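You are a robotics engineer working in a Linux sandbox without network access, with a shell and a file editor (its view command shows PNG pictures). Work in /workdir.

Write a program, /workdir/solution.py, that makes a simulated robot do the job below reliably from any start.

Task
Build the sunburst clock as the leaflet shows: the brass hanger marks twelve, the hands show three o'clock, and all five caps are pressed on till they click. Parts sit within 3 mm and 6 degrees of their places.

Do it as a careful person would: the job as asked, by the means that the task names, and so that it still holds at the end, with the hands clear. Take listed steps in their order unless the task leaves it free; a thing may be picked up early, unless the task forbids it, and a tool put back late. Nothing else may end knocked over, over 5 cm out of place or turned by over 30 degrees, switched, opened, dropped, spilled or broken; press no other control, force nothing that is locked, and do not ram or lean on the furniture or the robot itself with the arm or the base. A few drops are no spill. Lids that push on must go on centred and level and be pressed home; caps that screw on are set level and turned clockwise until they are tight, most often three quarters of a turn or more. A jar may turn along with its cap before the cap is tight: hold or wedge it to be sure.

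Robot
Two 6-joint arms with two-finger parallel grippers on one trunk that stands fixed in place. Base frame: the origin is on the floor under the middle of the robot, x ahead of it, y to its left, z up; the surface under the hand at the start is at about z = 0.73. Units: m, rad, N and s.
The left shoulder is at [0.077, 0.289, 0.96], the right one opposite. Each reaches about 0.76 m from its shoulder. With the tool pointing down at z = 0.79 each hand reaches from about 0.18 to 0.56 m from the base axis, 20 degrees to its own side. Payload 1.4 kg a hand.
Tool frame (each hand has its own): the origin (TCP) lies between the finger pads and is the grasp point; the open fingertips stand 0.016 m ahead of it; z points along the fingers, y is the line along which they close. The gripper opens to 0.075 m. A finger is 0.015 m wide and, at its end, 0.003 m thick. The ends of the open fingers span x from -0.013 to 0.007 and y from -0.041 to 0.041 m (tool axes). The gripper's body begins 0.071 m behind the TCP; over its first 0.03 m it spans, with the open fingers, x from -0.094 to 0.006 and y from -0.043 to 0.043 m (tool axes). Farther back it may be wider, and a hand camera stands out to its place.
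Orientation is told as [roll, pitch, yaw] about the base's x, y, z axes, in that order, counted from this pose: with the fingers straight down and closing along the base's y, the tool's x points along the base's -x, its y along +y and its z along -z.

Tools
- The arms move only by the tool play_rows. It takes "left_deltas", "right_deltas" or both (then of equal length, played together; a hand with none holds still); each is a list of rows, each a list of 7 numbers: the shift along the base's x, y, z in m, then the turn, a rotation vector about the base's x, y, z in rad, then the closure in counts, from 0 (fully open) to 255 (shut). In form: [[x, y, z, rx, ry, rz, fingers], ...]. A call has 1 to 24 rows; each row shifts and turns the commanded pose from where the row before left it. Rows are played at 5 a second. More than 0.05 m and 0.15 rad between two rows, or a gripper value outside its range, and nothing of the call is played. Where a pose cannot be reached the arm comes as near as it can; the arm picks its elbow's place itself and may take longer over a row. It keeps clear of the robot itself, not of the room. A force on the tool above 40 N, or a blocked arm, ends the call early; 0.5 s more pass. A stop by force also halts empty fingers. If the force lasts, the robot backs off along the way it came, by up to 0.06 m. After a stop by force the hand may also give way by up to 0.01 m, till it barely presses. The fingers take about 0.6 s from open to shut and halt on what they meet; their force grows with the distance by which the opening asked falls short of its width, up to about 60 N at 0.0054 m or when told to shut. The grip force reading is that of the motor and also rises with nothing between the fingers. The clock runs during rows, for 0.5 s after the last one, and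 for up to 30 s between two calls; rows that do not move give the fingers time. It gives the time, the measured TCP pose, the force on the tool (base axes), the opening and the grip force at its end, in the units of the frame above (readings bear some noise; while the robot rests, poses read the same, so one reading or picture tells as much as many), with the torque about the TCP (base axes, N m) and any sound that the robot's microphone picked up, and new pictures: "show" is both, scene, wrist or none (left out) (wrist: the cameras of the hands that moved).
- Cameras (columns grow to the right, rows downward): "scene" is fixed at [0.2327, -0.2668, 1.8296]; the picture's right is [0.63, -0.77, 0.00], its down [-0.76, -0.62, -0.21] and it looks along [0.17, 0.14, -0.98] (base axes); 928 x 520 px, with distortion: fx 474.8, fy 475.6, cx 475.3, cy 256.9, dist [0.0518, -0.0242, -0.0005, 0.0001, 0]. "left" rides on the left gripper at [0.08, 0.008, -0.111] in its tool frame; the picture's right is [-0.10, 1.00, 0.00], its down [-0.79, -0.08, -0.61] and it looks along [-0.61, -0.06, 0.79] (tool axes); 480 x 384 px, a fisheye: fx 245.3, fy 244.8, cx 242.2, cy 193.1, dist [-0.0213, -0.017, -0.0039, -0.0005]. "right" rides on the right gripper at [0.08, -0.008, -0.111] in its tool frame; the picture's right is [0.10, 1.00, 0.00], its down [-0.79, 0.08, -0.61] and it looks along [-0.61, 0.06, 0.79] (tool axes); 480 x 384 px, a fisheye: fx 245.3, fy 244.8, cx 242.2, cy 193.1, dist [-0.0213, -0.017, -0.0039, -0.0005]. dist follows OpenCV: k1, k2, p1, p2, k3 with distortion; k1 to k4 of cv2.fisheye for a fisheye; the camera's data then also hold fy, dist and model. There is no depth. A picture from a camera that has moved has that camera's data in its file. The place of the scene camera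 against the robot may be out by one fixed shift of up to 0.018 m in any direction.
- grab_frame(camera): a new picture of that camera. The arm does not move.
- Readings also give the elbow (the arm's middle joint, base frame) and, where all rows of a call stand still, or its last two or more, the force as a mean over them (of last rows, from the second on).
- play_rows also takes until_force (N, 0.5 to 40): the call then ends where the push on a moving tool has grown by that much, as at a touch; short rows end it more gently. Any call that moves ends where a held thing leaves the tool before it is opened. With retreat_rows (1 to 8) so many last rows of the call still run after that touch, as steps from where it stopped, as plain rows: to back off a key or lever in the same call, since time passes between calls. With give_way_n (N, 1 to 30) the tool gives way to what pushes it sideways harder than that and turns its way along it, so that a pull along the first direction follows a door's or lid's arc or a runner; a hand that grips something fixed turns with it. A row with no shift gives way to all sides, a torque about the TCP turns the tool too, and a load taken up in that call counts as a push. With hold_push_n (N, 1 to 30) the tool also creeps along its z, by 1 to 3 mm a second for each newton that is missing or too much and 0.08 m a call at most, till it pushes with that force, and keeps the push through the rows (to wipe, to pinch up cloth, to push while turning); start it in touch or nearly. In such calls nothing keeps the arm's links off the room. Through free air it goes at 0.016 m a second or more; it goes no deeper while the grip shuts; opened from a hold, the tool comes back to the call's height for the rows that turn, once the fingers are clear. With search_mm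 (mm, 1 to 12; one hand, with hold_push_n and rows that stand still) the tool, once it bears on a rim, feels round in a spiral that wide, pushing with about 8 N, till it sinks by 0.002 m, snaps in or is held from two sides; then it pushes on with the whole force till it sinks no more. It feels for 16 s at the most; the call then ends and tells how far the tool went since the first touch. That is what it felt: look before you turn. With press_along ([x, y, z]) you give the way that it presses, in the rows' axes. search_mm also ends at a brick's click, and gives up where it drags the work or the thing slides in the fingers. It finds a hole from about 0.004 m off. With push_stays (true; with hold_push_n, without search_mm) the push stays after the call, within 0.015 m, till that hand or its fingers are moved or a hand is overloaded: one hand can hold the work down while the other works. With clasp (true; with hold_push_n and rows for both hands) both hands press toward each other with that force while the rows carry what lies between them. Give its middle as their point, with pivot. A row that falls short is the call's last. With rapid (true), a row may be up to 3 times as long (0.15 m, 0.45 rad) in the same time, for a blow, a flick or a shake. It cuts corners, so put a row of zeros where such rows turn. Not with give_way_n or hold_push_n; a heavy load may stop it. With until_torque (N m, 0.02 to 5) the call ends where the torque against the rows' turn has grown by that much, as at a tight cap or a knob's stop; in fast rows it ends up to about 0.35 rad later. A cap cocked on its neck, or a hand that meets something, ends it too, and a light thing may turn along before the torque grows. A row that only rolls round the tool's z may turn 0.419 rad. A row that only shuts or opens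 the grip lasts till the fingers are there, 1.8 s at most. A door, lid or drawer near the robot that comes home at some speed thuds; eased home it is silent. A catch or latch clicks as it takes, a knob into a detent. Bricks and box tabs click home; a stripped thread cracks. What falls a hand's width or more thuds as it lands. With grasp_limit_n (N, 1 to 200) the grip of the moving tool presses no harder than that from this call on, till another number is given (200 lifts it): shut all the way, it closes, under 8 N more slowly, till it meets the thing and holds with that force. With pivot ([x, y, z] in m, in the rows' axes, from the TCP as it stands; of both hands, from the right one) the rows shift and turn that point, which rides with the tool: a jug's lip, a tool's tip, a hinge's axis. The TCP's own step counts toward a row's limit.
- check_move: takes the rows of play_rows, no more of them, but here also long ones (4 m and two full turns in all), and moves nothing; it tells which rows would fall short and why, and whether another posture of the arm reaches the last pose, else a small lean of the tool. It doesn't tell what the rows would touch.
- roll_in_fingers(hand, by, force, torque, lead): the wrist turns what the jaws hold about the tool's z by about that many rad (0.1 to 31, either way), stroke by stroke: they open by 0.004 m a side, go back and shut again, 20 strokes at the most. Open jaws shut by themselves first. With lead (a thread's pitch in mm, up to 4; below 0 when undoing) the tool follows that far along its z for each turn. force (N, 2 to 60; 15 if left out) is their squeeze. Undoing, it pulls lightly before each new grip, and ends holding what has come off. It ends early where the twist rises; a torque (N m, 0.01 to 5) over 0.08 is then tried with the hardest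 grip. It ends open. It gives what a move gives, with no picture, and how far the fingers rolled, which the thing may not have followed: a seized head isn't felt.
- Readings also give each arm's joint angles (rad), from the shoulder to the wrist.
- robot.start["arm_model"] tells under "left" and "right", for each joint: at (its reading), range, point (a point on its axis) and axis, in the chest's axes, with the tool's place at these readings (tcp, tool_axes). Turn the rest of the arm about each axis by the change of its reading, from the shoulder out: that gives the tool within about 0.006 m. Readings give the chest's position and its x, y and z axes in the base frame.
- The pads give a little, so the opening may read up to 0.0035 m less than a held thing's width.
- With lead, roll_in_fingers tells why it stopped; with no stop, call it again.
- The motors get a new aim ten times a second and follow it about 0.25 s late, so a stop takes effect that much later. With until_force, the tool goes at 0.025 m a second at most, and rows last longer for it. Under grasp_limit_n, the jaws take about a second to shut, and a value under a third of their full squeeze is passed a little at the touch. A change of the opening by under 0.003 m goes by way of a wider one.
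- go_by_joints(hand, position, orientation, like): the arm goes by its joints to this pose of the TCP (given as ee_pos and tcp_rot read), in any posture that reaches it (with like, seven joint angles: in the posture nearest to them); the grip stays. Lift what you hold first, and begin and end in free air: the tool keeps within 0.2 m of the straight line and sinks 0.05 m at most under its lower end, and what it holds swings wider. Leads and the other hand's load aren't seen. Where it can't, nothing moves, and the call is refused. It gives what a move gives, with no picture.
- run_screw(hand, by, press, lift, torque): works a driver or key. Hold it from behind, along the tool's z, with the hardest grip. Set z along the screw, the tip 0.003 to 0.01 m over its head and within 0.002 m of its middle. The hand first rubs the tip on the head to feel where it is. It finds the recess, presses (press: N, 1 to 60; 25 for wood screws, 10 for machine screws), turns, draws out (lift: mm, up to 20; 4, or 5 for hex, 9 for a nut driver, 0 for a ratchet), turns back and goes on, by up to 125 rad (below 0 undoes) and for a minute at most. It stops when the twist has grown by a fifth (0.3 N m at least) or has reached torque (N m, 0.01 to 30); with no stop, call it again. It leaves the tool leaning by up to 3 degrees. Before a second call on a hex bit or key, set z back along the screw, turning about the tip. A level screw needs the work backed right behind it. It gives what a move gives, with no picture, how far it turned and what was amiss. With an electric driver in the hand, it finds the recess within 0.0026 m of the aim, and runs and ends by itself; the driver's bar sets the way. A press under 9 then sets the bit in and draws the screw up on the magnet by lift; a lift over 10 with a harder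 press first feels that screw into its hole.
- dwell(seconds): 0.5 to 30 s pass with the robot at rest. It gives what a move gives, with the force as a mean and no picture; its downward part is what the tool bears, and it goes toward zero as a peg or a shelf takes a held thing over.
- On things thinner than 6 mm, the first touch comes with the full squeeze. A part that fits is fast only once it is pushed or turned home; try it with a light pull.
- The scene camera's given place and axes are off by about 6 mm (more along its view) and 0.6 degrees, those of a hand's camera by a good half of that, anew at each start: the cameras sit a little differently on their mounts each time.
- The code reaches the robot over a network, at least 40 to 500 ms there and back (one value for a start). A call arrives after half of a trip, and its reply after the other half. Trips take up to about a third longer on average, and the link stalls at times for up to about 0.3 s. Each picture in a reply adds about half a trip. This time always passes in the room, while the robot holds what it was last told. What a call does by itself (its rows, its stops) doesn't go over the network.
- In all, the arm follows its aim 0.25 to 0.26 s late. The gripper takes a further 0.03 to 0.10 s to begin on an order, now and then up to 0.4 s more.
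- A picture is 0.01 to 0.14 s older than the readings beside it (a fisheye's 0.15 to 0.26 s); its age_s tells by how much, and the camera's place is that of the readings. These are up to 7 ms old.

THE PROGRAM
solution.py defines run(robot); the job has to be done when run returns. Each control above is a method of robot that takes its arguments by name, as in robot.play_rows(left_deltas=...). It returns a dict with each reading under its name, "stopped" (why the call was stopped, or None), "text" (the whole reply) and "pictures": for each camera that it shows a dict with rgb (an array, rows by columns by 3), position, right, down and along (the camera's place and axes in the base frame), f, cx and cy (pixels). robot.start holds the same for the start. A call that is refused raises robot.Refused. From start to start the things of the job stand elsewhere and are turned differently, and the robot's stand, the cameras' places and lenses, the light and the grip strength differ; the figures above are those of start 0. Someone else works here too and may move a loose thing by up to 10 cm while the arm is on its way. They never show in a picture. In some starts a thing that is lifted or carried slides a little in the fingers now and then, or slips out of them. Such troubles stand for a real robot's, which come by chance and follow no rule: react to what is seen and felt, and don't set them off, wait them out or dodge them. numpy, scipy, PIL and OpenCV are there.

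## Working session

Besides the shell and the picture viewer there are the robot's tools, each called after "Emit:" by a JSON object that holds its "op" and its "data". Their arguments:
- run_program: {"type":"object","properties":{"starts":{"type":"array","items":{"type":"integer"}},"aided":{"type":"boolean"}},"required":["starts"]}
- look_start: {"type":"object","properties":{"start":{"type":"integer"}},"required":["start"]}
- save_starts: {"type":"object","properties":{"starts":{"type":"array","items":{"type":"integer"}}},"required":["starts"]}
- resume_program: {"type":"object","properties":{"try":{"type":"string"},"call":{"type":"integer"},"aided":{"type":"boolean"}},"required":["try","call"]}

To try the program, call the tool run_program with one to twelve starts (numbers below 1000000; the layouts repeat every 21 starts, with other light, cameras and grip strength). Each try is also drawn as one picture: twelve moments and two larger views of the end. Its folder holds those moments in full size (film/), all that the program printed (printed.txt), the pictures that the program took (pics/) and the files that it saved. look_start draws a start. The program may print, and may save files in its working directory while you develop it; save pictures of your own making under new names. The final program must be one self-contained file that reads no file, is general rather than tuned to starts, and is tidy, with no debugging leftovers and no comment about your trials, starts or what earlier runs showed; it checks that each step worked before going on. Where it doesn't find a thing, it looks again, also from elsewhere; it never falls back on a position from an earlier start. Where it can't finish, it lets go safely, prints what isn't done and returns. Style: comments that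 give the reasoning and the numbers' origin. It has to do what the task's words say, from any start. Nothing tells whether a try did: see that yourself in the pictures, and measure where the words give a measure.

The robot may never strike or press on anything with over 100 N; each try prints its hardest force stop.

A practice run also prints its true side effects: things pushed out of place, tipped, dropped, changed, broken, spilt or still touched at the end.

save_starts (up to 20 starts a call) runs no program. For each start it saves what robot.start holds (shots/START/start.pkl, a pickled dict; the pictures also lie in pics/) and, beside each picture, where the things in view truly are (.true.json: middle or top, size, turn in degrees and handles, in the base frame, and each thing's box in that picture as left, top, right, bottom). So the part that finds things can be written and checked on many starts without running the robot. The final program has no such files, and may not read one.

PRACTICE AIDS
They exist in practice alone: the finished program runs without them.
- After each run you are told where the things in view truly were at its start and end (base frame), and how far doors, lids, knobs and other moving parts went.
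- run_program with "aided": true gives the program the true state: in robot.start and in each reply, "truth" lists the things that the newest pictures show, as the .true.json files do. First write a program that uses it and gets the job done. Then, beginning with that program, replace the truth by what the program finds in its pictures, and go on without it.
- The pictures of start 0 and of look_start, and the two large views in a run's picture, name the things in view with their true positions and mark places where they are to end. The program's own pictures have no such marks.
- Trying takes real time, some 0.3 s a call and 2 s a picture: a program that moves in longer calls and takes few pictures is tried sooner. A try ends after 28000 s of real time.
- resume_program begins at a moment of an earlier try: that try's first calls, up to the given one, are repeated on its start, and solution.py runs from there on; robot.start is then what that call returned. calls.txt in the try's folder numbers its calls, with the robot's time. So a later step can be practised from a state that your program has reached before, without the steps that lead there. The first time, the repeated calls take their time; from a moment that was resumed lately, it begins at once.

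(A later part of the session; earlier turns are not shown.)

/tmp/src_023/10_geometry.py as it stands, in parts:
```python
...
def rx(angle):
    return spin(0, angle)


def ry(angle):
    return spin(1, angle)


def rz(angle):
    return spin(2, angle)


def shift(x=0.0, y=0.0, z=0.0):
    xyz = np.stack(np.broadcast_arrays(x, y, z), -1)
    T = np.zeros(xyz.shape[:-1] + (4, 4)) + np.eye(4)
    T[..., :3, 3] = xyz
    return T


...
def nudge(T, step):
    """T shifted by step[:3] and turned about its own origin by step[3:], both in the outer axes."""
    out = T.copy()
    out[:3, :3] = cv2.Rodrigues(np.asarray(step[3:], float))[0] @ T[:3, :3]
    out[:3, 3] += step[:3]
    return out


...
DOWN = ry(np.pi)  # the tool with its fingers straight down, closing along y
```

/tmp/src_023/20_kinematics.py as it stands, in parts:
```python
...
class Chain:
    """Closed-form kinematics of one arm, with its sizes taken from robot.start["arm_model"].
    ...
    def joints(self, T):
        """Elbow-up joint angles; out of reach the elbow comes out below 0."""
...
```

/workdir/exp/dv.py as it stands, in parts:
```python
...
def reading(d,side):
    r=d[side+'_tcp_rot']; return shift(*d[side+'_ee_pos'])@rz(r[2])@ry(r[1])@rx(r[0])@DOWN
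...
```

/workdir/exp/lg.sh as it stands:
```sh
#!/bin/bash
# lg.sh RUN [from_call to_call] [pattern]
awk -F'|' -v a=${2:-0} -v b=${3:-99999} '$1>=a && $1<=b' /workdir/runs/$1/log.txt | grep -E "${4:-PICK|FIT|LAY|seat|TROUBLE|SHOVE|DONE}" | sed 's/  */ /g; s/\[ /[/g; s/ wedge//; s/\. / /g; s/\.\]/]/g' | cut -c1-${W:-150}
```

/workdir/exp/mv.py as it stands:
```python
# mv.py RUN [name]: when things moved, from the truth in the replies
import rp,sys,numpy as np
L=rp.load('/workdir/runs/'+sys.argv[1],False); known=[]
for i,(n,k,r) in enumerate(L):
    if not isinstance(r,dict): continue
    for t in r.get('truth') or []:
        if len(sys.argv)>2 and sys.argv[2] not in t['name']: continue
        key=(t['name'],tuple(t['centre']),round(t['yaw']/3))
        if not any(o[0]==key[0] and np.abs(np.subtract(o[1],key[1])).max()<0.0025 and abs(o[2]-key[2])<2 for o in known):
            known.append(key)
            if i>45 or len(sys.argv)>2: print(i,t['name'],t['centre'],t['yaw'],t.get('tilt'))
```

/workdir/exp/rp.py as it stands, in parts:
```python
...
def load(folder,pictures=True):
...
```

View /workdir/view/m.png

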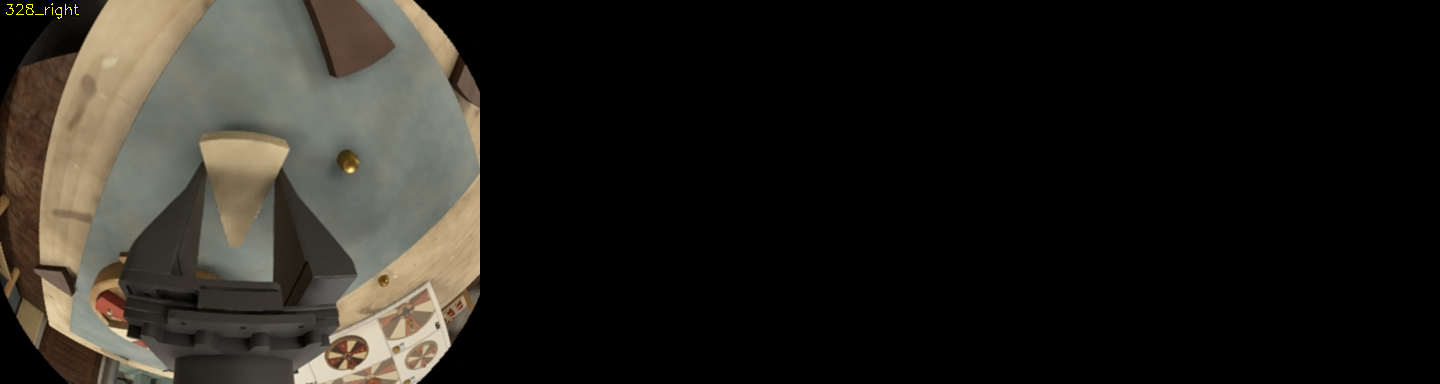

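```bash
cd /workdir/exp; cat rp.py dv.py; python3 mv.py 023_start19 maple | tail -n +20 | head -30
```

```text
import pickle,glob,cv2,numpy as np,os
def load(folder,pictures=True):
    L=[]; f=open(folder+'/log.pkl','rb')
    while True:
        try: L.append(pickle.load(f))
        except EOFError: break
    if pictures:
        files=sorted(glob.glob(folder+'/pics/*.png')); by={}
        for n in files:
            im=cv2.imread(n)[:,:,::-1].copy(); by[int(im.sum())]=(im,n)
        for _,_,r in L:
            if isinstance(r,dict):
                for p in r['pictures'].values(): p['rgb'],p['file']=by.get(p['rgb'],(None,None))
    return L
class End(BaseException): pass
class Replay:
    class Refused(Exception): pass
    def __init__(s,folder):
        s.L=load(folder); s.start=s.L[0][2]; s.calls=0; s.truth=s.start.get('truth'); s.clock=0
    def __getattr__(s,name):
        def call(**kw):
            s.calls+=1
            if s.calls>=len(s.L): raise End('log ends')
            n,k,r=s.L[s.calls]
            if n!=name or ('show' in k)!=('show' in kw): raise End(f'call {s.calls}: {name} {list(kw)} but log has {n} {list(k)}')
            if isinstance(r,str): raise s.Refused(r)
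            s.truth=r.get('truth') or s.truth; s.clock=r.get('clock',s.clock)
            return r
        return call
import sys,os; sys.path[:0]=['/workdir','/workdir/exp']
from solution import *
import rp,pickle,time
np.set_printoptions(precision=2,suppress=True,linewidth=190)
def reading(d,side):
    r=d[side+'_tcp_rot']; return shift(*d[side+'_ee_pos'])@rz(r[2])@ry(r[1])@rx(r[0])@DOWN
def campose(p):
    u,_,vt=np.linalg.svd(np.array([p['right'],p['down'],p['along']],float).T); T=shift(*p['position']); T[:3,:3]=u@vt; return T
def draw(view,items,sc=3,mask=True,blockers=(),gamma=1):
    im=cv2.resize(np.ascontiguousarray(view.rgb[:,:,::-1]),None,fx=sc,fy=sc,interpolation=cv2.INTER_CUBIC)
    if gamma!=1: im=(255*(im/255.)**gamma).astype(np.uint8)
    if mask:
        m=cv2.resize(view.free.astype(np.uint8),None,fx=sc,fy=sc,interpolation=cv2.INTER_NEAREST)
        im[m!=cv2.erode(m,np.ones((3,3)))]=(255,0,255)
    for sh,T in items:
        for u in view.outline(sh,T,blockers)[1]: cv2.circle(im,tuple(np.round(((u+.5)*sc-.5)*8).astype(int).tolist()),7,(0,255,0),-1,cv2.LINE_AA,3)
    return im
def crop(im,view,point,half,sc):
    u=(view.project(np.array(point))*sc).astype(int); im=cv2.copyMakeBorder(im,half,half,half,half,0); u=np.clip(u,0,[im.shape[1]-2*half,im.shape[0]-2*half])
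    return im[u[1]:u[1]+2*half,u[0]:u[0]+2*half].copy()
def sheet(name,ims,cols):
    ims=list(ims)
    while len(ims)%cols: ims.append(ims[0]*0)
    cv2.imwrite('/workdir/view/'+name+'.png',np.vstack([np.hstack(ims[i:i+cols]) for i in range(0,len(ims),cols)]))
def label(im,t):
    cv2.putText(im,str(t),(4,14),0,.5,(0,0,0),3); cv2.putText(im,str(t),(4,14),0,.5,(0,255,255),1); return im
LM=board_shape()+base_shape()+pins_shape()
np.set_printoptions(precision=2,suppress=True,linewidth=190)
def views(folder,side='right',n0=6):
    L=rp.load('/workdir/runs/'+folder); st=L[0][2]
    class Rb: start=st
    R=Arm(Rb,side); cal=R.calibration; V=[]; last=st; way=np.zeros(6); prev=R.q
    for i,(n,k,r) in enumerate(L):
        if isinstance(r,str): continue
        if n=='grab_frame':
            if side not in r['pictures']: continue
            v=View(r['pictures'][side],R.q,R.width); v.i=i; v.way=way; V.append(v); v.truth=r.get('truth')
        elif side+'_ee_pos' in r: R.take(r); way=np.clip(way+(R.q-prev)/(.12*DEG),-1,1); prev=R.q
    cal.learn_mount(V[:n0])
    for v in V: v.mask_gripper(cal.mount)
    s=int(folder.split('start')[-1])%21; d={10:(0,-.1),12:(0,-.05),18:(-.05,-.1)}.get(s,(0,0)); board=shift(.463+d[0],-.19+d[1],BOARD_TOP)
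    rough_calibration(cal,V[:n0],board)
    for p in range(2):
        cal.covariance=cal.basis@cal.basis.T; F=[cal.learn(v,LM,board,[(LM,board)]) for v in V[:n0]]
    for v in V[n0:]: cal.predict(v)
    return L,R,V,board
def ortho(v,T,xr,yr,res):
    x,y=np.meshgrid(np.arange(*xr,res),np.arange(*yr,res)); P=apply(T,np.stack([x,y,0*x],-1).reshape(-1,3)*MM)
    return v.colours(v.project(P).reshape(x.shape+(2,))).clip(0,255).astype(np.uint8)[:,:,::-1].copy()
def plot(series,xr,yr,title='',size=(480,360),lines=False,gx=None,gy=None):
    im=np.full((size[1],size[0],3),255,np.uint8); cols=[(200,0,0),(0,0,220),(0,150,0),(200,0,200),(0,160,200),(90,90,90),(200,160,0),(0,0,0)]
    P=lambda x,y:(int((x-xr[0])/(xr[1]-xr[0])*size[0]),int((yr[1]-y)/(yr[1]-yr[0])*size[1]))
    for x in gx if gx is not None else np.linspace(*xr,9): cv2.line(im,P(x,yr[0]),P(x,yr[1]),(220,220,220)); cv2.putText(im,'%.3g'%x,(P(x,0)[0]+2,size[1]-4),0,.35,(0,0,0))
    for y in gy if gy is not None else np.linspace(*yr,9): cv2.line(im,P(xr[0],y),P(xr[1],y),(220,220,220)); cv2.putText(im,'%.3g'%y,(2,P(0,y)[1]-2),0,.35,(0,0,0))
    for k,(X,Y) in enumerate(series):
        pts=[P(x,y) for x,y in zip(X,np.clip(Y,*yr))]
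        for p in pts: cv2.circle(im,p,2,cols[k%8],-1)
        if lines: cv2.polylines(im,[np.array(pts)],False,cols[k%8])
    cv2.putText(im,title,(50,14),0,.5,(0,0,0)); cv2.rectangle(im,(0,0),(size[0]-1,size[1]-1),(0,0,0)); return im
268 maple clock wedge [0.545, 0.078, 0.758] 138.0 1
270 maple clock wedge [0.412, 0.028, 0.762] 122.0 1
272 maple clock wedge [0.413, 0.029, 0.746] 122.0 0
288 maple clock wedge [0.399, -0.152, 0.783] 150.0 0
290 maple clock wedge [0.402, -0.152, 0.783] 150.0 0
291 maple clock wedge [0.399, -0.153, 0.775] 150.0 0
292 maple clock wedge [0.412, -0.161, 0.775] 150.0 0
297 maple clock wedge [0.413, -0.161, 0.768] 150.0 0
315 maple clock wedge [0.527, -0.598, 0.745] 0.0 90
706 maple clock wedge [0.414, -0.161, 0.768] 157.0 0
```

```bash
cd /workdir; cat src/40_vision.py src/45_calibration.py
```

```text
# ---------------------------------------------------------------- pictures

class View:
    """One picture of a hand's fisheye camera; `pose` is the best estimate of where it was taken."""

    def __init__(self, picture, q, width):
        self.lens, self.q, self.width = picture, q, width
        self.rgb = picture["rgb"]
        self.centre = np.array([picture["cx"], picture["cy"]])
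        self.focal = np.array([picture["f"], picture["fy"]])
        self.pose, self.white = np.eye(4), 1
        self.free = np.ones(self.rgb.shape[:2], bool)

    def to_pixels(self, local):
        off_axis = np.hypot(local[..., 0], local[..., 1]) + 1e-12
        angle = np.arctan2(off_axis, local[..., 2])
        bent = np.minimum(angle, 1.3)
        bent = angle * np.polyval(np.r_[self.lens["dist"][::-1], 1], bent * bent)
        return self.centre + self.focal * local[..., :2] * (bent / off_axis)[..., None]

    def project(self, points):
        return self.to_pixels((points - self.pose[:3, 3]) @ self.pose[:3, :3])

    def rays(self, pixels):
        """Directions in the camera's own frame."""
        plane = (pixels - self.centre) / self.focal
        angle = bent = norm(plane) + 1e-12
        for _ in range(6):
            angle = bent / np.polyval(np.r_[self.lens["dist"][::-1], 1], angle * angle)
        return np.c_[plane * (np.sin(angle) / bent)[:, None], np.cos(angle)]

    def mask_gripper(self, mount):
        """Leaves out the gripper, the picture's frame and the dark corners outside the lens circle."""
        rows, columns = self.rgb.shape[:2]
        free = np.zeros((rows, columns), np.uint8)
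        cv2.circle(free, tuple(self.centre.astype(int).tolist()), int(1.03 * self.focal[0]), 1, -1)
        free[[0, -1]] = free[:, [0, -1]] = 0
        rings = [finger_rings(self.width, side) for side in (1, -1)]
        pieces = [finger[i:i + 2] for finger in rings for i in range(len(FINGER) - 1)]
        half = self.width / 2 + FINGER[-1, 3]
        pieces += [prism(rectangle((-0.045, -half), (FINGER_BACK, half)), -0.068, -0.058).solids[0],
                   prism(rectangle((-0.09, -0.047), (FINGER_BACK, 0.047)), -0.16, -0.068).solids[0]]
        for piece in pieces:
            corners = piece.reshape(-1, 3)
            corners = np.vstack([corners, (corners + np.roll(corners, 1, 0)) / 2])
            pixels = self.to_pixels(apply(inverse(mount), corners))
            cv2.fillConvexPoly(free, cv2.convexHull(pixels.round().astype(np.int32)), 0)
        self.free = cv2.erode(free, np.ones((5, 5))) > 0

    def shows(self, pixels):
        column, row = np.moveaxis(np.clip(pixels.round().astype(int), 0, np.array(self.free.shape[::-1]) - 1), -1, 0)
        return self.free[row, column]

    def colours(self, pixels):
        where = np.atleast_3d(pixels.T).T.astype(np.float32) if pixels.ndim == 2 else pixels.astype(np.float32)
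        found = cv2.remap(self.rgb, where, None, cv2.INTER_CUBIC, borderMode=cv2.BORDER_REPLICATE)
        return found.reshape(pixels.shape[:-1] + (3,)).astype(np.float32)

    def outline(self, shape, pose, blockers=()):
        """Visible edge points of a shape at a pose: in space, in the picture, and the picture's normal there."""
        edges = shape.edges
        sight = apply(inverse(pose), self.pose[:3, 3]) - edges[:, :3]
        one, two = (sight * edges[:, 6:9]).sum(1) > 0, (sight * edges[:, 9:12]).sum(1) > 0
        edges = edges[np.choose(edges[:, 12].astype(int) + 1, [one & two, one != two, one | two])]
        points = apply(pose, edges[:, :3])
        pixels = self.project(points)
        along = self.project(points + 1e-4 * edges[:, 3:6] @ pose[:3, :3].T) - pixels
        # An edge that runs nearly along the line of sight has no direction in the picture.
        keep = self.shows(pixels) & (norm(along) * norm(points - self.pose[:3, 3]) > 0.25e-4 * self.focal[0])
        for other, place in blockers:
            back = inverse(place)
            keep[keep] = ~other.hides(apply(back, self.pose[:3, 3]), apply(back, points[keep]))
        return points[keep], pixels[keep], unit(along[keep])[:, ::-1] * (1, -1)

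    def steps(self, pixels, normals, reach):
        """Colour steps across each edge point within `reach` pixels: their offsets, and weights from 0 to 1."""
        offsets = np.arange(-reach - 1.5, reach + 1.51, 0.5)
        line = pixels[:, None] + offsets[:, None] * normals[:, None]
        sideways = normals[:, None, ::-1] * (1, -1)
        profile = sum(self.colours(line + k * sideways) for k in (-1, 0, 1)) / 3
        step = norm(profile[:, 4:] + profile[:, 3:-1] - profile[:, 1:-3] - profile[:, :-4]) / 3
        before, here, after = step[:, :-2], step[:, 1:-1], step[:, 2:]
        peak = (here > before) & (here >= after)
        fraction = np.where(peak, (before - after) / np.minimum(2 * (before + after - 2 * here), -1e-6), 0)
        # Grain makes steps of up to some 5 grey levels a pixel; a step of 10 counts half.
        return offsets[3:-3] + 0.5 * fraction, peak * here ** 2 / (here ** 2 + 10.0 ** 2)


Fit = namedtuple("Fit", "pose covariance support count")


def spread(*sigmas):
    return np.diag(np.square(np.hstack(sigmas)))


def fit_edges(view, shape, pose, covariance, blockers=(), start=None, reach=None):
    """Moves a shape until its edges lie on colour steps, held back by a prior (pose, covariance).

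    Each step near an edge point pulls with a Gaussian weight that narrows as the fit closes in, so that
    shadows and grain lose to the steps that agree with one another. The search starts as wide as the prior's
    three sigma (`reach`, in pixels), and `support` is the mean weight at its end.
    """
    prior, stiffness = pose, np.linalg.inv(covariance)
    pose = pose if start is None else start
    while True:
        points, pixels, normals = view.outline(shape, pose, blockers)
        if len(points) < 8:
            return Fit(prior, covariance, 0.0, 0)
        moved = view.project(points + 1e-5 * np.eye(3)[:, None]) - pixels
        gradient = (moved * normals).sum(2).T * 1e5
        jacobian = np.c_[gradient, np.cross(points - pose[:3, 3], gradient)]
        reach = reach or np.clip(3 * np.sqrt((jacobian @ covariance * jacobian).sum(1).mean()), 3, 14)
        offsets, weights = view.steps(pixels, normals, np.ceil(reach))
        so_far, step = difference(pose, prior), np.zeros(6)
        for width in np.geomspace(reach / 2, max(reach / 4, 0.5), 5):
            pull = weights * np.exp(-0.5 * ((offsets - (jacobian @ step)[:, None]) / width) ** 2)
            total = pull.sum(1)
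            trust = jacobian.T * (total / (total + 0.15) / (2 * width ** 2))
            information = trust @ jacobian + stiffness
            step = np.linalg.solve(information, trust @ ((pull * offsets).sum(1) / (total + 1e-9)) - stiffness @ so_far)
        pose = nudge(pose, step)
        if reach <= 2:
            return Fit(pose, np.linalg.inv(information), total.mean(), len(points))
        reach = max(0.65 * reach, 2)


# ---------------------------------------------------------------- calibration

class Calibration:
    """Where one hand and its camera truly are for given readings.

    The errors are a shift of the whole arm (3), an offset of each joint (6), the sag under gravity of joints two
    to five (4) and the lean of the trunk (2). A Kalman filter learns them from pictures of the board and the base.
    """

    # The readings are 2 to 6 degrees off, nearly all of it in the wrist; the usual sag was measured on the arm.
    USUAL = np.r_[0, 0, 0, 0, 0, 0.7, 0, 0, 0, 0.2, 1.45, 0.55, -1.8, 0, -0.7] * DEG
    SIGMA = np.r_[[8 * MM] * 3, np.array([0.7, 0.5, 0.4, 4, 3, 3, 0.4, 0.3, 0.3, 0.5, 0.15, 0.5]) * DEG]
    # What the calibration leaves over from one posture to the next.
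    PLAY = spread([0.8 * MM] * 3, [0.07 * DEG] * 3, [0.2 * DEG] * 3, [0] * 6)

    def __init__(self, chain, mount):
        self.chain, self.mount = chain, mount
        # With the tool straight ahead the fingertips are only millimetres off, whatever the offsets are.
        ahead = chain.joints(shift(*chain.root + (0.35, 0, 0)) @ DOWN)
        basis = np.eye(15)
        basis[:3, 3:] = -difference(self.tool(ahead, 1e-6 * basis[3:]), chain.pose(ahead))[:, :3].T * 1e6
        self.usual, self.basis = basis @ self.USUAL, basis * self.SIGMA
        self.errors, self.covariance = self.usual, self.basis @ self.basis.T

    def offsets(self, q, errors):
        """Each joint sags by its lever to the gripper's weight, counted from the lever of a middling posture."""
        pitches = np.cumsum(q[..., 1:4], -1)
        levers = np.cumsum((np.sin(pitches) * (self.chain.links + (0, 0, 0.08)))[..., ::-1], -1)[..., ::-1]
        loads = np.concatenate([levers / (0.4, 0.3, 0.15) - (1, 1, 0), -np.cos(pitches[..., 2:]) * np.sin(q[..., 4:5])], -1)
        return errors[..., 3:9] + (loads * errors[..., 9:13]) @ np.eye(6)[1:5]

    def footing(self, errors):
        return shift(*(errors[..., :3] + self.chain.root).T) @ rx(errors[..., 13]) @ ry(errors[..., 14]) \
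            @ shift(*-self.chain.root)

    def tool(self, q, errors=None):
        errors = self.errors if errors is None else errors
        return self.footing(errors) @ self.chain.pose(q + self.offsets(q, errors))

    def joints(self, T):
        """The readings at which the tool truly has the pose T."""
        q = true = self.chain.joints(inverse(self.footing(self.errors)) @ T)
        for _ in range(3):
            q = true - self.offsets(q, self.errors)
        return q

    def predict(self, view):
        view.pose = self.tool(view.q) @ self.mount

    def learn_mount(self, views):
        """The fingers are in every picture, and their outline places the camera against them."""
        covariance = spread([4 * MM] * 3, [0.25 * DEG] * 3)
        found = []
        for view in views:
            view.pose, view.free[:] = self.mount, True
            found.append(fit_edges(view, fingertips_shape(view.width), np.eye(4), covariance))
        steps = np.array([difference(fit.pose, np.eye(4)) for fit in found])
        self.mount = inverse(nudge(np.eye(4), np.median(steps, 0))) @ self.mount
        for view in views:
            view.mask_gripper(self.mount)

    def learn(self, view, shape, place, blockers=()):
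        """Fits a shape that stands at a known place; corrects the view's pose by it and updates the errors."""
        self.predict(view)
        seems = self.tool(view.q) @ inverse(self.tool(view.q, self.errors + 1e-6 * np.eye(15))) @ place
        jacobian = difference(seems, place).T * 1e6
        expected = jacobian @ (self.covariance + self.PLAY) @ jacobian.T
        fit = fit_edges(view, shape, place, expected, blockers)
        step = difference(fit.pose, place)
        # A weak or very surprising fit has caught the wrong edges (30 is far out for chi-square with 6 degrees).
        if fit.support < 0.38 or step @ np.linalg.solve(expected, step) > 30:
            return None
        gain = self.covariance @ jacobian.T @ np.linalg.inv(expected)
        self.errors = self.errors + gain @ step
        self.covariance = self.covariance - gain @ (expected - fit.covariance) @ gain.T
        view.pose = place @ inverse(fit.pose) @ view.pose
        return fit


def chroma(rgb):
    """Log ratios red/green and blue/green; they change little with the brightness."""
    level = np.log(np.asarray(rgb, np.float32) + 4)
    return level[..., [0, 2]] - level[..., 1:2]


def hit_level(origins, rays, z):
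    return origins + rays * ((z - origins[..., 2]) / np.minimum(rays[..., 2], -0.05))[..., None]


def board_depth(points):
    """How far points of the base's frame lie inside the board's edge (below 0 outside)."""
    return np.minimum(points[..., :2] - BOARD_LOW, BOARD_HIGH - points[..., :2]).min(-1)


def rough_calibration(calibration, views, board=None):
    """Brings an arm to within a few pixels by colour alone: the board is the one blue thing on a wooden table.

    Without a board's pose given, it is found and returned; the arm's own shift in x and y then counts as none.
    """
    pixels = np.mgrid[6:views[0].rgb.shape[1]:10, 6:views[0].rgb.shape[0]:10].reshape(2, -1).T.astype(float)
    index, rays, colours = [], [], []
    for i, view in enumerate(views):
        calibration.predict(view)
        seen = pixels[view.shows(pixels)]
        points = hit_level(view.pose[:3, 3], view.rays(seen) @ view.pose[:3, :3].T, BOARD_TOP)
        seen = seen[norm(points - view.pose[:3, 3]) < 0.5]
        index += [i] * len(seen)
        rays.append(view.rays(seen))
        colours.append(cv2.blur(view.rgb, (5, 5))[seen[:, 1].astype(int), seen[:, 0].astype(int)])
    rays, colours, q = np.vstack(rays), np.vstack(colours), np.array([view.q for view in views])
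    redness = chroma(colours) @ (1, -1)
    lit = colours[:, 1] > 70
    # Wood is some 0.4 redder than the board, and the leaflet's paper some 0.15.
    blue = lit & (redness < np.percentile(redness[lit], 12) + 0.11)

    def ground(errors):
        cameras = (calibration.tool(q, errors) @ calibration.mount)[index]
        return hit_level(cameras[:, :3, 3], np.einsum("nij,nj->ni", cameras[:, :3, :3], rays), BOARD_TOP)

    def misfit(points, place, scale):
        local = apply(inverse(place), points)
        inside = np.minimum(board_depth(local), norm(local[:, :2]) - BASE_RADIUS - 0.004)
        # Parts lie on the board, so a pixel that isn't blue there says less.
        wrong = np.maximum(0, np.where(blue, -inside, inside))
        return np.where(blue, 1, 0.7) * np.tanh(wrong / scale)

    free = [0, 1, 2, 6, 7, 8]
    if board is None:
        points = ground(calibration.errors)[::4]
        middle = np.median(ground(calibration.errors)[blue], 0)
        places = [shift(middle[0] + x, middle[1] + y, BOARD_TOP) @ rz(turn) for x in np.arange(-0.09, 0.1, 0.03)
                  for y in np.arange(-0.21, 0.22, 0.03) for turn in np.arange(-30, 31, 15) * DEG]
        depths = (board_depth(apply(inverse(place), points)) for place in places)
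        scores = [((depth > 0) & (norm(points[:, :2] - place[:2, 3]) > BASE_RADIUS)) @ (blue[::4] - 0.5)
                  for depth, place in zip(depths, places)]
        board, free = places[np.argmax(scores)], free[2:]

    def unpack(x):
        errors = calibration.usual + calibration.basis[:, free] @ x[:len(free)]
        return errors, board @ (shift(*x[4:6] * 0.05) @ rz(x[6] * 0.1) if len(x) > 6 else np.eye(4))

    x = np.zeros(6 if len(free) == 6 else 7)
    for scale in (0.04, 0.015, 0.006):
        x = least_squares(lambda x: np.r_[misfit(ground(unpack(x)[0]), unpack(x)[1], scale), 0.5 * x], x,
                          ftol=1e-3, diff_step=None, max_nfev=15).x
    calibration.errors, board = unpack(x)
    return board
```

```bash
cd /workdir/exp; W=130 ./lg.sh 023_start12 160 262 "look|seen|PICK|SHOVE|miss" | grep -v "^1[67].*miss" | head -70; python3 mv.py 023_start12 | tail -22
```

```text
164|328 look 0.56 304 [-0.4 0.5 -0 0 -0 0.1]
171|342 look 0.56 313 [-0.3 0.5 -0.1 -0 0 0.1]
175|350 look 0.63 291 [0.1 -0.4 -0.3 -0.2 -0 0 ]
181|360 look 0.62 239 [-0.1 0 -1.5 -0.1 0 0.1]
181|360 seen padauk 0.69 [-0.1 -0.4 1.5 0.7 -0.1 0.1]
181|360 SHOVE padauk [665.9 -567.8 735.5] right risk 9.08 gain 3.42 [29.9 6.4 29.5] 11.0 lean 35.0 1.14
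185|371 look 0.71 31 [-0.8 0 -0.1 0.1 0.1 -0.1]
185|371 seen padauk 0.79 [-0.5 -0.1 0.3 0.4 0.7 0.4]
185|371 miss [0.1 -2.7 -4.1]
186|374 miss [0.2 -0.9 0.8]
190|381 look 0.71 26 [-1.5 2.1 -2.3 0.2 0.3 -0 ]
190|381 seen padauk 0.85 [-8.4 -6.7 -2 0.2 0.3 -11.2]
190|381 SHOVE padauk [683 -569.1 733.9] right risk inf gain 12.46 [-6.3 -3.4 24.3] 11.0 lean 35.0 1.1
194|391 look 0.74 28 [-2.2 0.4 -1.1 0.1 0.3 0 ]
194|391 seen padauk 0.88 [-0.9 -1.4 -0 -0.5 0.1 -0.5]
194|391 miss [2.5 0.4 -8.3]
195|394 miss [1.8 -0.2 0.6]
199|401 look 0.78 23 [-0.5 0.1 -0.7 0 0.1 -0 ]
199|401 seen padauk 0.87 [-0.7 0.4 0.9 0.3 -0.3 -5.7]
199|401 PICK padauk [672.1 -575.3 734.8] right cost 6.7 risk 2.7 lean 40.0 turn -20.0 z 1.5 w 49.32 63.32
203|410 look 0.43 22 [-0.2 -0.9 0.4 -0 -0.1 -0.2]
203|410 seen padauk 0.7 [15.3 -2.5 -0.5 0.7 0.1 2.3]
203|410 SHOVE padauk [687.1 -578.1 734.4] right risk 6.55 gain 4.81 [-21.4 13 0 ] 11.0 lean 50.0 2.02
208|425 look 0.69 21 [-2.2 -0.2 -1.9 0 0.3 0 ]
208|425 seen padauk 0.87 [-11 0.2 -2.4 -0.8 0.4 -0.8]
208|425 miss [-13.4 5.3 -17.5]
209|428 miss [2.4 -0.1 7.5]
210|430 miss [1.8 -0.1 6 ]
214|437 look 0.74 16 [0.2 1.5 -0.5 0.1 0.1 0.2]
214|437 seen padauk 0.61 [10.3 0.4 2.1 0.2 -0.7 -3.6]
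214|437 PICK padauk [665.8 -564 734 ] right cost 8.82 risk 4.82 lean 40.0 turn -10.0 z 6.0 w 44.19 58.19
218|446 look 0.38 30 [-1.6 -0.4 -1.1 -0.1 0.3 0.1]
218|446 seen padauk 0.53 [4.9 -2.6 -2.7 0.3 0.9 0.4]
218|446 miss [9.7 -4.2 -2.2]
219|450 miss [-21.2 8.4 -35.9]
220|453 miss [-18.5 7.5 -26.3]
221|455 miss [-18.5 7.7 -30.3]
222|457 miss [-12.7 5.1 -22.9]
223|460 miss [-18.2 6.7 -33.8]
224|462 miss [-11.8 5.8 -20.6]
225|464 miss [-17.1 6.5 -32.7]
229|468 look None None [0 0 0 0 0 0]
229|468 SHOVE padauk [670.8 -566.7 731.5] right risk inf gain 13.24 [-7.6 44.4 0 ] 11.0 lean 40.0 1.33
234|485 look 0.65 16 [1.5 1.7 0.9 0 -0.1 0.2]
234|485 seen padauk 0.47 [-3.7 -11.6 5 0.5 -2 -0 ]
234|485 PICK padauk [666.9 -578.3 736.3] right cost 7.03 risk 3.03 lean 40.0 turn -20.0 z 1.5 w 49.32 63.32
238|494 look 0.55 26 [1.4 -0.3 1.3 -0.2 -0.3 0.1]
238|494 seen padauk 0.14 [1.2 -0.1 1.9 5.6 2.6 9.6]
240|499 look None None [0 0 0 0 0 0]
242|507 look 0.56 483 [1.4 -0.1 0.7 -0 -0.7 -0.1]
242|507 PICK padauk [700.2 -528.7 735.8] right cost 8.07 risk 4.07 lean 40.0 turn -20.0 z 1.5 w 49.32 63.32
244|513 look None None [0 0 0 0 0 0]
244|513 seen padauk 0.0 [-0.5 1.8 0 1 1.2 0.3]
246|517 look None None [-0 0 0 -0 -0 0]
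248|526 look 0.56 498 [1.5 0.1 0.8 -0 -0.6 -0.1]
248|526 SHOVE padauk [700.9 -543 736.1] right risk 7.58 gain 5.66 [-24.9 -2.5 0 ] 11.0 lean 45.0 2.2
253|544 look None None [0 -0 0 -0 0 -0]
253|544 seen padauk 0.15 [5.2 3.3 0.9 -0.5 -0.1 -0.3]
255|548 look 0.55 67 [0.2 -0.8 1 -0.1 -0.1 -0.1]
255|548 SHOVE padauk [715.5 -557.6 736.3] right risk 7.62 gain 6.44 [-34.7 4.4 0 ] 11.0 lean 55.0 3.89
260|560 look 0.79 9 [-1.5 -0 -1.8 0 0.2 -0 ]
260|560 seen padauk 0.51 [15.4 -0.6 -6.4 0.2 -0.1 4.1]
260|560 SHOVE padauk [730.4 -559.1 729.9] right risk inf gain 13.36 [-49.9 2.7 0 ] 6.0 lean 55.0 3.38
257 padauk clock wedge [0.711, -0.567, 0.737] -24.0 0
258 padauk clock wedge [0.714, -0.569, 0.737] -25.0 0
265 walnut clock wedge [0.722, -0.502, 0.737] 112.0 0
271 padauk clock wedge [0.71, -0.57, 0.737] -26.0 0
276 padauk clock wedge [0.711, -0.58, 0.737] -30.0 0
276 walnut clock wedge [0.736, -0.506, 0.737] 120.0 0
277 padauk clock wedge [0.711, -0.583, 0.737] -35.0 0
277 walnut clock wedge [0.742, -0.511, 0.737] 123.0 0
280 walnut clock wedge [0.738, -0.511, 0.737] 122.0 0
284 padauk clock wedge [0.711, -0.586, 0.737] -38.0 0
286 padauk clock wedge [0.712, -0.59, 0.737] -41.0 0
292 padauk clock wedge [0.708, -0.591, 0.737] -42.0 0
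296 padauk clock wedge [0.719, -0.596, 0.737] -42.0 0
301 padauk clock wedge [0.718, -0.601, 0.737] -43.0 0
301 walnut clock wedge [0.739, -0.507, 0.737] 122.0 0
302 padauk clock wedge [0.711, -0.609, 0.737] -34.0 0
303 padauk clock wedge [0.71, -0.614, 0.737] -31.0 0
306 padauk clock wedge [0.715, -0.66, 0.737] 13.0 0
307 padauk clock wedge [0.718, -0.667, 0.737] 19.0 0
308 padauk clock wedge [0.721, -0.669, 0.737] 20.0 0
321 padauk clock wedge [0.723, -0.672, 0.737] 24.0 0
330 padauk clock wedge [0.726, -0.674, 0.737] 29.0 0
```

```bash
cd /workdir/exp; python3 - <<'E'
from dv import *
np.set_printoptions(precision=3,suppress=True,linewidth=200)
L=rp.load('/workdir/runs/023_start12',False)
ch=Chain(L[0][2],'right')
for i in range(196,236):
    n,k,r=L[i]
    if not isinstance(r,dict): print(i,r); continue
    if 'right_ee_pos' in r: print(i,n[:4],len(k.get('right_deltas',[])),r['right_ee_pos'],r['right_joint angles'],'ik',(ch.joints(reading(r,'right'))),r['right_ft_force'])
    else: print(i,[(t['centre'],t['yaw']) for t in r['truth'] if 'padauk' in t['name'] and t['centre'][0]>.6])
E
cat ../src/20_kinematics.py
```

```text
196 play 12 [0.6518, -0.5582, 0.7743] [-0.333, 1.136, 0.0, 1.19, 0.049, 1.607, -1.545] ik [-0.334  1.137  0.949  0.288  0.036 -1.543] [6.0, -1.5, -1.9]
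197 play 6 [0.6562, -0.5528, 0.7964] [-0.323, 1.098, 0.0, 1.169, 0.11, 1.611, -1.538] ik [-0.323  1.098  0.929  0.35   0.039 -1.538] [0.5, -0.8, -2.7]
198 play 1 [0.6577, -0.5525, 0.7998] [-0.321, 1.094, 0.0, 1.164, 0.112, 1.613, -1.536] ik [-0.322  1.094  0.925  0.351  0.041 -1.536] [6.2, -2.9, -2.7]
199 [([0.656, -0.58, 0.737], -57.0)]
200 play 24 [0.655, -0.6062, 0.794] [-0.445, 1.314, 0.0, 0.642, 0.372, 1.728, 0.14] ik [-0.445  1.316  0.399  0.612  0.158  0.14 ] [10.1, -4.7, -0.8]
201 play 3 [0.6536, -0.605, 0.7834] [-0.445, 1.323, 0.0, 0.667, 0.342, 1.728, 0.14] ik [-0.444  1.321  0.431  0.579  0.159  0.14 ] [-7.2, 3.9, 1.3]
202 play 1 [0.6562, -0.6063, 0.783] [-0.445, 1.339, 0.0, 0.639, 0.349, 1.731, 0.141] ik [-0.444  1.341  0.395  0.59   0.16   0.141] [-10.2, 4.3, 1.0]
203 [([0.658, -0.579, 0.737], -55.0)]
204 play 24 [0.6932, -0.6161, 0.8129] [-0.384, 1.278, 0.0, 0.927, -0.073, 1.639, -1.532] ik [-0.385  1.277  0.686  0.168  0.067 -1.534] [-5.2, 3.4, 1.5]
205 play 3 [0.6981, -0.6183, 0.8092] [-0.384, 1.309, 0.0, 0.902, -0.11, 1.642, -1.534] ik [-0.385  1.309  0.66   0.132  0.07  -1.534] [-7.4, 3.2, 3.2]
206 play 1 [0.6978, -0.6187, 0.8105] [-0.386, 1.306, 0.0, 0.902, -0.106, 1.642, -1.532] ik [-0.385  1.306  0.661  0.134  0.071 -1.533] [-15.2, 5.9, 3.2]
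207 play 2 [0.6991, -0.619, 0.8122] [-0.386, 1.307, 0.0, 0.895, -0.106, 1.642, -1.532] ik [-0.385  1.309  0.653  0.134  0.071 -1.532] [-0.6, -0.3, 1.9]
208 [([0.66, -0.58, 0.737], -55.0)]
209 play 6 [0.6836, -0.6174, 0.7868] [-0.394, 1.297, 0.0, 0.998, -0.164, 1.628, -1.543] ik [-0.395  1.296  0.759  0.078  0.056 -1.544] [5.4, -1.3, -1.7]
210 play 7 [0.6844, -0.6168, 0.7883] [-0.393, 1.293, 0.0, 1.0, -0.166, 1.627, -1.538] ik [-0.394  1.294  0.759  0.076  0.055 -1.536] [-2.5, 1.4, 1.1]
211 play 11 [0.6691, -0.6022, 0.7849] [-0.38, 1.216, 0.0, 1.206, -0.318, 1.635, -1.538] ik [-0.38   1.218  0.964 -0.078  0.066 -1.537] [7.5, -2.5, -1.6]
212 play 6 [0.671, -0.6074, 0.8091] [-0.387, 1.169, 0.0, 1.19, -0.255, 1.628, -1.538] ik [-0.388  1.17   0.949 -0.014  0.058 -1.539] [-0.3, 0.4, -2.4]
213 play 1 [0.6713, -0.6076, 0.8094] [-0.387, 1.171, 0.0, 1.189, -0.255, 1.63, -1.541] ik [-0.388  1.171  0.947 -0.014  0.059 -1.541] [2.9, -1.0, -2.9]
214 [([0.65, -0.57, 0.737], -59.0)]
215 play 24 [0.6499, -0.5931, 0.8159] [-0.403, 1.243, 0.0, 0.7, 0.414, 1.881, 0.295] ik [-0.402  1.243  0.457  0.655  0.312  0.295] [-12.2, 5.1, 1.1]
216 play 5 [0.6507, -0.5914, 0.7852] [-0.401, 1.288, 0.0, 0.726, 0.349, 1.89, 0.347] ik [-0.401  1.292  0.478  0.593  0.319  0.348] [-1.5, 1.9, 2.8]
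217 play 1 [0.649, -0.5905, 0.782] [-0.401, 1.29, 0.0, 0.733, 0.347, 1.89, 0.349] ik [-0.4    1.29   0.493  0.587  0.319  0.349] [-9.9, 3.8, 2.3]
218 [([0.65, -0.57, 0.737], -59.0)]
219 play 5 [0.6755, -0.603, 0.8181] [-0.403, 1.342, 0.0, 0.546, 0.372, 1.883, 0.349] ik [-0.404  1.341  0.308  0.61   0.313  0.348] [-19.3, 9.5, 6.2]
220 play 9 [0.6745, -0.6002, 0.8089] [-0.4, 1.339, 0.0, 0.586, 0.34, 1.885, 0.344] ik [-0.4    1.339  0.344  0.582  0.315  0.344] [5.7, -2.2, -1.0]
221 play 8 [0.6746, -0.6002, 0.8068] [-0.4, 1.34, 0.0, 0.592, 0.333, 1.887, 0.346] ik [-0.399  1.339  0.354  0.57   0.316  0.346] [5.0, -1.6, -0.7]
222 play 7 [0.67, -0.5967, 0.7989] [-0.396, 1.319, 0.0, 0.658, 0.302, 1.89, 0.346] ik [-0.396  1.321  0.414  0.545  0.32   0.345] [12.4, -5.6, -2.7]
223 play 7 [0.673, -0.6013, 0.8096] [-0.403, 1.325, 0.0, 0.614, 0.323, 1.885, 0.346] ik [-0.402  1.324  0.374  0.565  0.314  0.346] [2.0, -1.2, 0.1]
224 play 7 [0.6683, -0.5987, 0.7958] [-0.398, 1.326, 0.0, 0.653, 0.305, 1.895, 0.34] ik [-0.399  1.327  0.411  0.545  0.323  0.34 ] [3.4, -2.2, -3.1]
225 play 7 [0.6721, -0.601, 0.8084] [-0.401, 1.328, 0.0, 0.607, 0.333, 1.887, 0.344] ik [-0.402  1.329  0.363  0.578  0.316  0.345] [-14.4, 6.2, 0.9]
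226 go_b 0 [0.6684, -0.5987, 0.794] [-0.401, 1.349, 0.0, 0.604, 0.344, 1.887, 0.344] ik [-0.401  1.349  0.366  0.581  0.315  0.344] [13.2, -5.4, -2.3]
227 play 1 [0.6687, -0.5992, 0.7959] [-0.401, 1.342, 0.0, 0.613, 0.337, 1.887, 0.344] ik [-0.401  1.345  0.367  0.58   0.316  0.345] [3.3, -0.9, -0.7]
228 play 6 [0.6574, -0.5948, 0.812] [-0.401, 1.297, 0.0, 0.611, 0.438, 1.887, 0.344] ik [-0.402  1.295  0.373  0.678  0.314  0.344] [-29.8, 12.5, -2.7]
229 [([0.65, -0.57, 0.737], -59.0)]
230 play 24 [0.6473, -0.6248, 0.8099] [-0.408, 1.148, 0.0, 1.112, -0.014, 1.7, -1.485] ik [-0.408  1.15   0.869  0.227  0.129 -1.486] [12.1, -4.4, -0.8]
231 play 5 [0.6591, -0.6301, 0.8079] [-0.408, 1.194, 0.0, 1.094, -0.117, 1.702, -1.541] ik [-0.408  1.195  0.854  0.124  0.131 -1.542] [-6.0, 3.3, 6.6]
232 play 2 [0.6583, -0.633, 0.8127] [-0.394, 1.204, 0.0, 1.169, -0.311, 1.777, -1.557] ik [-0.395  1.203  0.932 -0.075  0.205 -1.558] [6.9, -3.2, 1.9]
233 play 2 [0.6497, -0.6267, 0.7899] [-0.393, 1.213, 0.0, 1.185, -0.265, 1.772, -1.555] ik [-0.392  1.215  0.944 -0.025  0.203 -1.555] [-2.0, 1.1, 2.3]
234 [([0.652, -0.584, 0.737], -59.0)]
235 play 24 [0.6397, -0.6094, 0.7702] [-0.457, 1.295, 0.0, 0.763, 0.298, 1.745, 0.162] ik [-0.457  1.295  0.524  0.538  0.174  0.163] [4.0, -2.5, 0.0]


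# ---------------------------------------------------------------- kinematics

class Chain:
    """Closed-form kinematics of one arm, with its sizes taken from robot.start["arm_model"].

    Joints: azimuth, shoulder, elbow (0 when stretched), wrist pitch, wrist side, roll.
    """

    def __init__(self, start, side):
        model = start["arm_model"][side]
        real = [0, 1, 3, 4, 5, 6]
        point = np.array(model["point"])[real] + start["chest position"]
        axis = np.array(model["axis"])[real]
        tool = shift(*(np.array(model["tcp"]) + start["chest position"]))
        tool[:3, :3] = np.array(model["tool_axes"]).T
        # The side and roll axes cross in the wrist's middle.
        wrist = point[5] + axis[5] * ((point[4] - point[5]) @ axis[5])
        self.root = np.r_[point[0, :2], point[1, 2]]
        self.offset = norm(point[1] - self.root)
        self.links = norm(np.diff([point[1], point[2], point[3], wrist], axis=0))
        self.tcp = -apply(inverse(tool), wrist)
        at = self.joints(tool)
        spare = np.array(model["range"])[real] - np.array(model["at"])[real, None]
        half = np.diff(spare)[:, 0] / 2
        self.low = np.r_[-2.0, at[1], 0.0, at[3], -half[4:]] + spare[:, 0] * [0, 1, 0, 1, 0, 0]
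        self.high = np.r_[2.0, at[1:4] + spare[1:4, 1], half[4:]]

    def pose(self, q):
        q = np.moveaxis(q, -1, 0)
        T = shift(*self.root) @ rz(q[0]) @ shift(self.offset)
        for angle, length in zip(q[1:4], self.links):
            T = T @ ry(angle) @ shift(z=length)
        return T @ rx(q[4]) @ rz(q[5]) @ shift(*self.tcp)

    def joints(self, T):
        """Elbow-up joint angles; out of reach the elbow comes out below 0."""
        wrist = apply(T, -self.tcp) - self.root
        azimuth = np.arctan2(wrist[..., 1], wrist[..., 0])
        R = rz(-azimuth) @ T
        pitch = np.arctan2(R[..., 0, 2], R[..., 2, 2]) % (2 * np.pi)
        a, b, c = self.links
        r = np.hypot(wrist[..., 0], wrist[..., 1]) - self.offset - c * np.sin(pitch)
        z = wrist[..., 2] - c * np.cos(pitch)
        cosine = (r * r + z * z - a * a - b * b) / (2 * a * b)
        elbow = np.where(cosine > 1, 1 - cosine, np.arccos(np.clip(cosine, -1, 1)))
        shoulder = np.arctan2(r, z) - np.arctan2(b * np.sin(elbow), a + b * np.cos(elbow))
        return np.stack([azimuth, shoulder, elbow, pitch - shoulder - elbow,
                         -np.arcsin(np.clip(R[..., 1, 2], -1, 1)), np.arctan2(R[..., 1, 0], R[..., 1, 1])], -1)

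    def margin(self, q):
        """Least distance of a joint from its limits; the elbow is kept a further 0.2 rad off the stretched arm."""
        return np.minimum(q - self.low - [0, 0, 0.2, 0, 0, 0], self.high - q).min(-1)
```

```bash
cd /workdir/exp; python3 - <<'E'
from dv import *
np.set_printoptions(precision=3,suppress=True,linewidth=200)
L=rp.load('/workdir/runs/023_start12',False)
ch=Chain(L[0][2],'right'); print(ch.low,ch.high,ch.links); print(L[0][2]['arm_model']['right']['range'])
cmd=None
for i,(n,k,r) in enumerate(L[:232]):
    if n=='go_by_joints' and k['hand']=='right':
        o=k['orientation']; cmd=shift(*k['position'])@rz(o[2])@ry(o[1])@rx(o[0])@DOWN
    if n=='play_rows' and 'right_deltas' in k:
        for row in k['right_deltas']: cmd=nudge(cmd,np.array(row[:6]))
        if i>=199: print(i,ch.joints(cmd),ch.joints(reading(r,'right')),cmd[:3,3],r['right_ee_pos'], [l for l in r['text'].split('\n') if 'reach' in l or 'short' in l or 'limit' in l])
E
```

```text
[-2.    -1.536  0.    -1.296 -1.536 -2.059] [2.    2.06  2.814 1.776 1.536 2.059] [0.264 0.252 0.074]
[[-2.58309, 3.01942], [-1.53589, 2.05949], [0.0, 0.0], [0.03491, 3.05433], [-1.53589, 1.53589], [0.03491, 3.10669], [-2.05949, 2.05949]]
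200 [-0.446  1.321  0.393  0.624  0.157  0.144] [-0.445  1.316  0.399  0.612  0.158  0.14 ] [ 0.654 -0.606  0.792] [0.655, -0.6062, 0.794] []
201 [-0.446  1.346  0.408  0.584  0.158  0.144] [-0.444  1.321  0.431  0.579  0.159  0.14 ] [ 0.654 -0.606  0.776] [0.6536, -0.605, 0.7834] []
202 [-0.446  1.346  0.408  0.584  0.158  0.144] [-0.444  1.341  0.395  0.59   0.16   0.141] [ 0.654 -0.606  0.776] [0.6562, -0.6063, 0.783] []
204 [-0.385  1.283  0.671  0.173  0.063 -1.536] [-0.385  1.277  0.686  0.168  0.067 -1.534] [ 0.695 -0.616  0.814] [0.6932, -0.6161, 0.8129] []
205 [-0.385  1.336  0.656  0.135  0.064 -1.535] [-0.385  1.309  0.66   0.132  0.07  -1.534] [ 0.695 -0.616  0.791] [0.6981, -0.6183, 0.8092] []
206 [-0.385  1.309  0.66   0.132  0.07  -1.534] [-0.385  1.306  0.661  0.134  0.071 -1.533] [ 0.698 -0.618  0.809] [0.6978, -0.6187, 0.8105] []
207 [-0.385  1.309  0.66   0.132  0.07  -1.534] [-0.385  1.309  0.653  0.134  0.071 -1.532] [ 0.698 -0.618  0.809] [0.6991, -0.619, 0.8122] []
209 [-0.398  1.27   0.767  0.073  0.052 -1.545] [-0.395  1.296  0.759  0.078  0.056 -1.544] [ 0.686 -0.62   0.802] [0.6836, -0.6174, 0.7868] []
210 [-0.395  1.284  0.759  0.078  0.053 -1.537] [-0.394  1.294  0.759  0.076  0.055 -1.536] [ 0.686 -0.618  0.795] [0.6844, -0.6168, 0.7883] []
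211 [-0.375  1.204  0.974 -0.071  0.07  -1.525] [-0.38   1.218  0.964 -0.078  0.066 -1.537] [ 0.669 -0.599  0.788] [0.6691, -0.6022, 0.7849] []
212 [-0.392  1.149  0.943 -0.009  0.056 -1.545] [-0.388  1.17   0.949 -0.014  0.058 -1.539] [ 0.674 -0.611  0.825] [0.671, -0.6074, 0.8091] []
213 [-0.392  1.149  0.943 -0.009  0.056 -1.545] [-0.388  1.171  0.947 -0.014  0.059 -1.541] [ 0.674 -0.611  0.825] [0.6713, -0.6076, 0.8094] []
215 [-0.408  1.26   0.44   0.666  0.316  0.302] [-0.402  1.243  0.457  0.655  0.312  0.295] [ 0.647 -0.597  0.811] [0.6499, -0.5931, 0.8159] []
216 [-0.4    1.31   0.478  0.591  0.319  0.353] [-0.401  1.292  0.478  0.593  0.319  0.348] [ 0.649 -0.59   0.774] [0.6507, -0.5914, 0.7852] []
217 [-0.4    1.31   0.478  0.591  0.319  0.353] [-0.4    1.29   0.493  0.587  0.319  0.349] [ 0.649 -0.59   0.774] [0.649, -0.5905, 0.782] []
219 [-0.408  1.411  0.274  0.7    0.306  0.356] [-0.404  1.341  0.308  0.61   0.313  0.348] [ 0.655 -0.596  0.773] [0.6755, -0.603, 0.8181] []
220 [-0.404  1.411  0.274  0.7    0.305  0.352] [-0.4    1.339  0.344  0.582  0.315  0.344] [ 0.657 -0.594  0.773] [0.6745, -0.6002, 0.8089] []
221 [-0.404  1.422  0.275  0.687  0.306  0.356] [-0.399  1.339  0.354  0.57   0.316  0.346] [ 0.657 -0.594  0.767] [0.6746, -0.6002, 0.8068] []
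222 [-0.399  1.374  0.354  0.637  0.316  0.35 ] [-0.396  1.321  0.414  0.545  0.32   0.345] [ 0.658 -0.593  0.774] [0.67, -0.5967, 0.7989] []
223 [-0.409  1.426  0.276  0.691  0.306  0.358] [-0.402  1.324  0.374  0.565  0.314  0.346] [ 0.654 -0.596  0.763] [0.673, -0.6013, 0.8096] []
224 [-0.402  1.368  0.374  0.624  0.319  0.347] [-0.399  1.327  0.411  0.545  0.323  0.34 ] [ 0.655 -0.595  0.772] [0.6683, -0.5987, 0.7958] []
225 [-0.409  1.431  0.275  0.696  0.305  0.358] [-0.402  1.329  0.363  0.578  0.316  0.345] [ 0.652 -0.595  0.76 ] [0.6721, -0.601, 0.8084] []
227 [-0.402  1.329  0.363  0.578  0.316  0.345] [-0.401  1.345  0.367  0.58   0.316  0.345] [ 0.672 -0.601  0.808] [0.6687, -0.5992, 0.7959] []
228 [-0.402  1.289  0.31   0.689  0.314  0.344] [-0.402  1.295  0.373  0.678  0.314  0.344] [ 0.668 -0.599  0.839] [0.6574, -0.5948, 0.812] []
230 [-0.432  1.15   0.738  0.405  0.057 -1.48 ] [-0.408  1.15   0.869  0.227  0.129 -1.486] [ 0.652 -0.632  0.829] [0.6473, -0.6248, 0.8099] []
231 [-0.425  1.234  0.747  0.335  0.056 -1.529] [-0.408  1.195  0.854  0.124  0.131 -1.542] [ 0.652 -0.627  0.784] [0.6591, -0.6301, 0.8079] []
```

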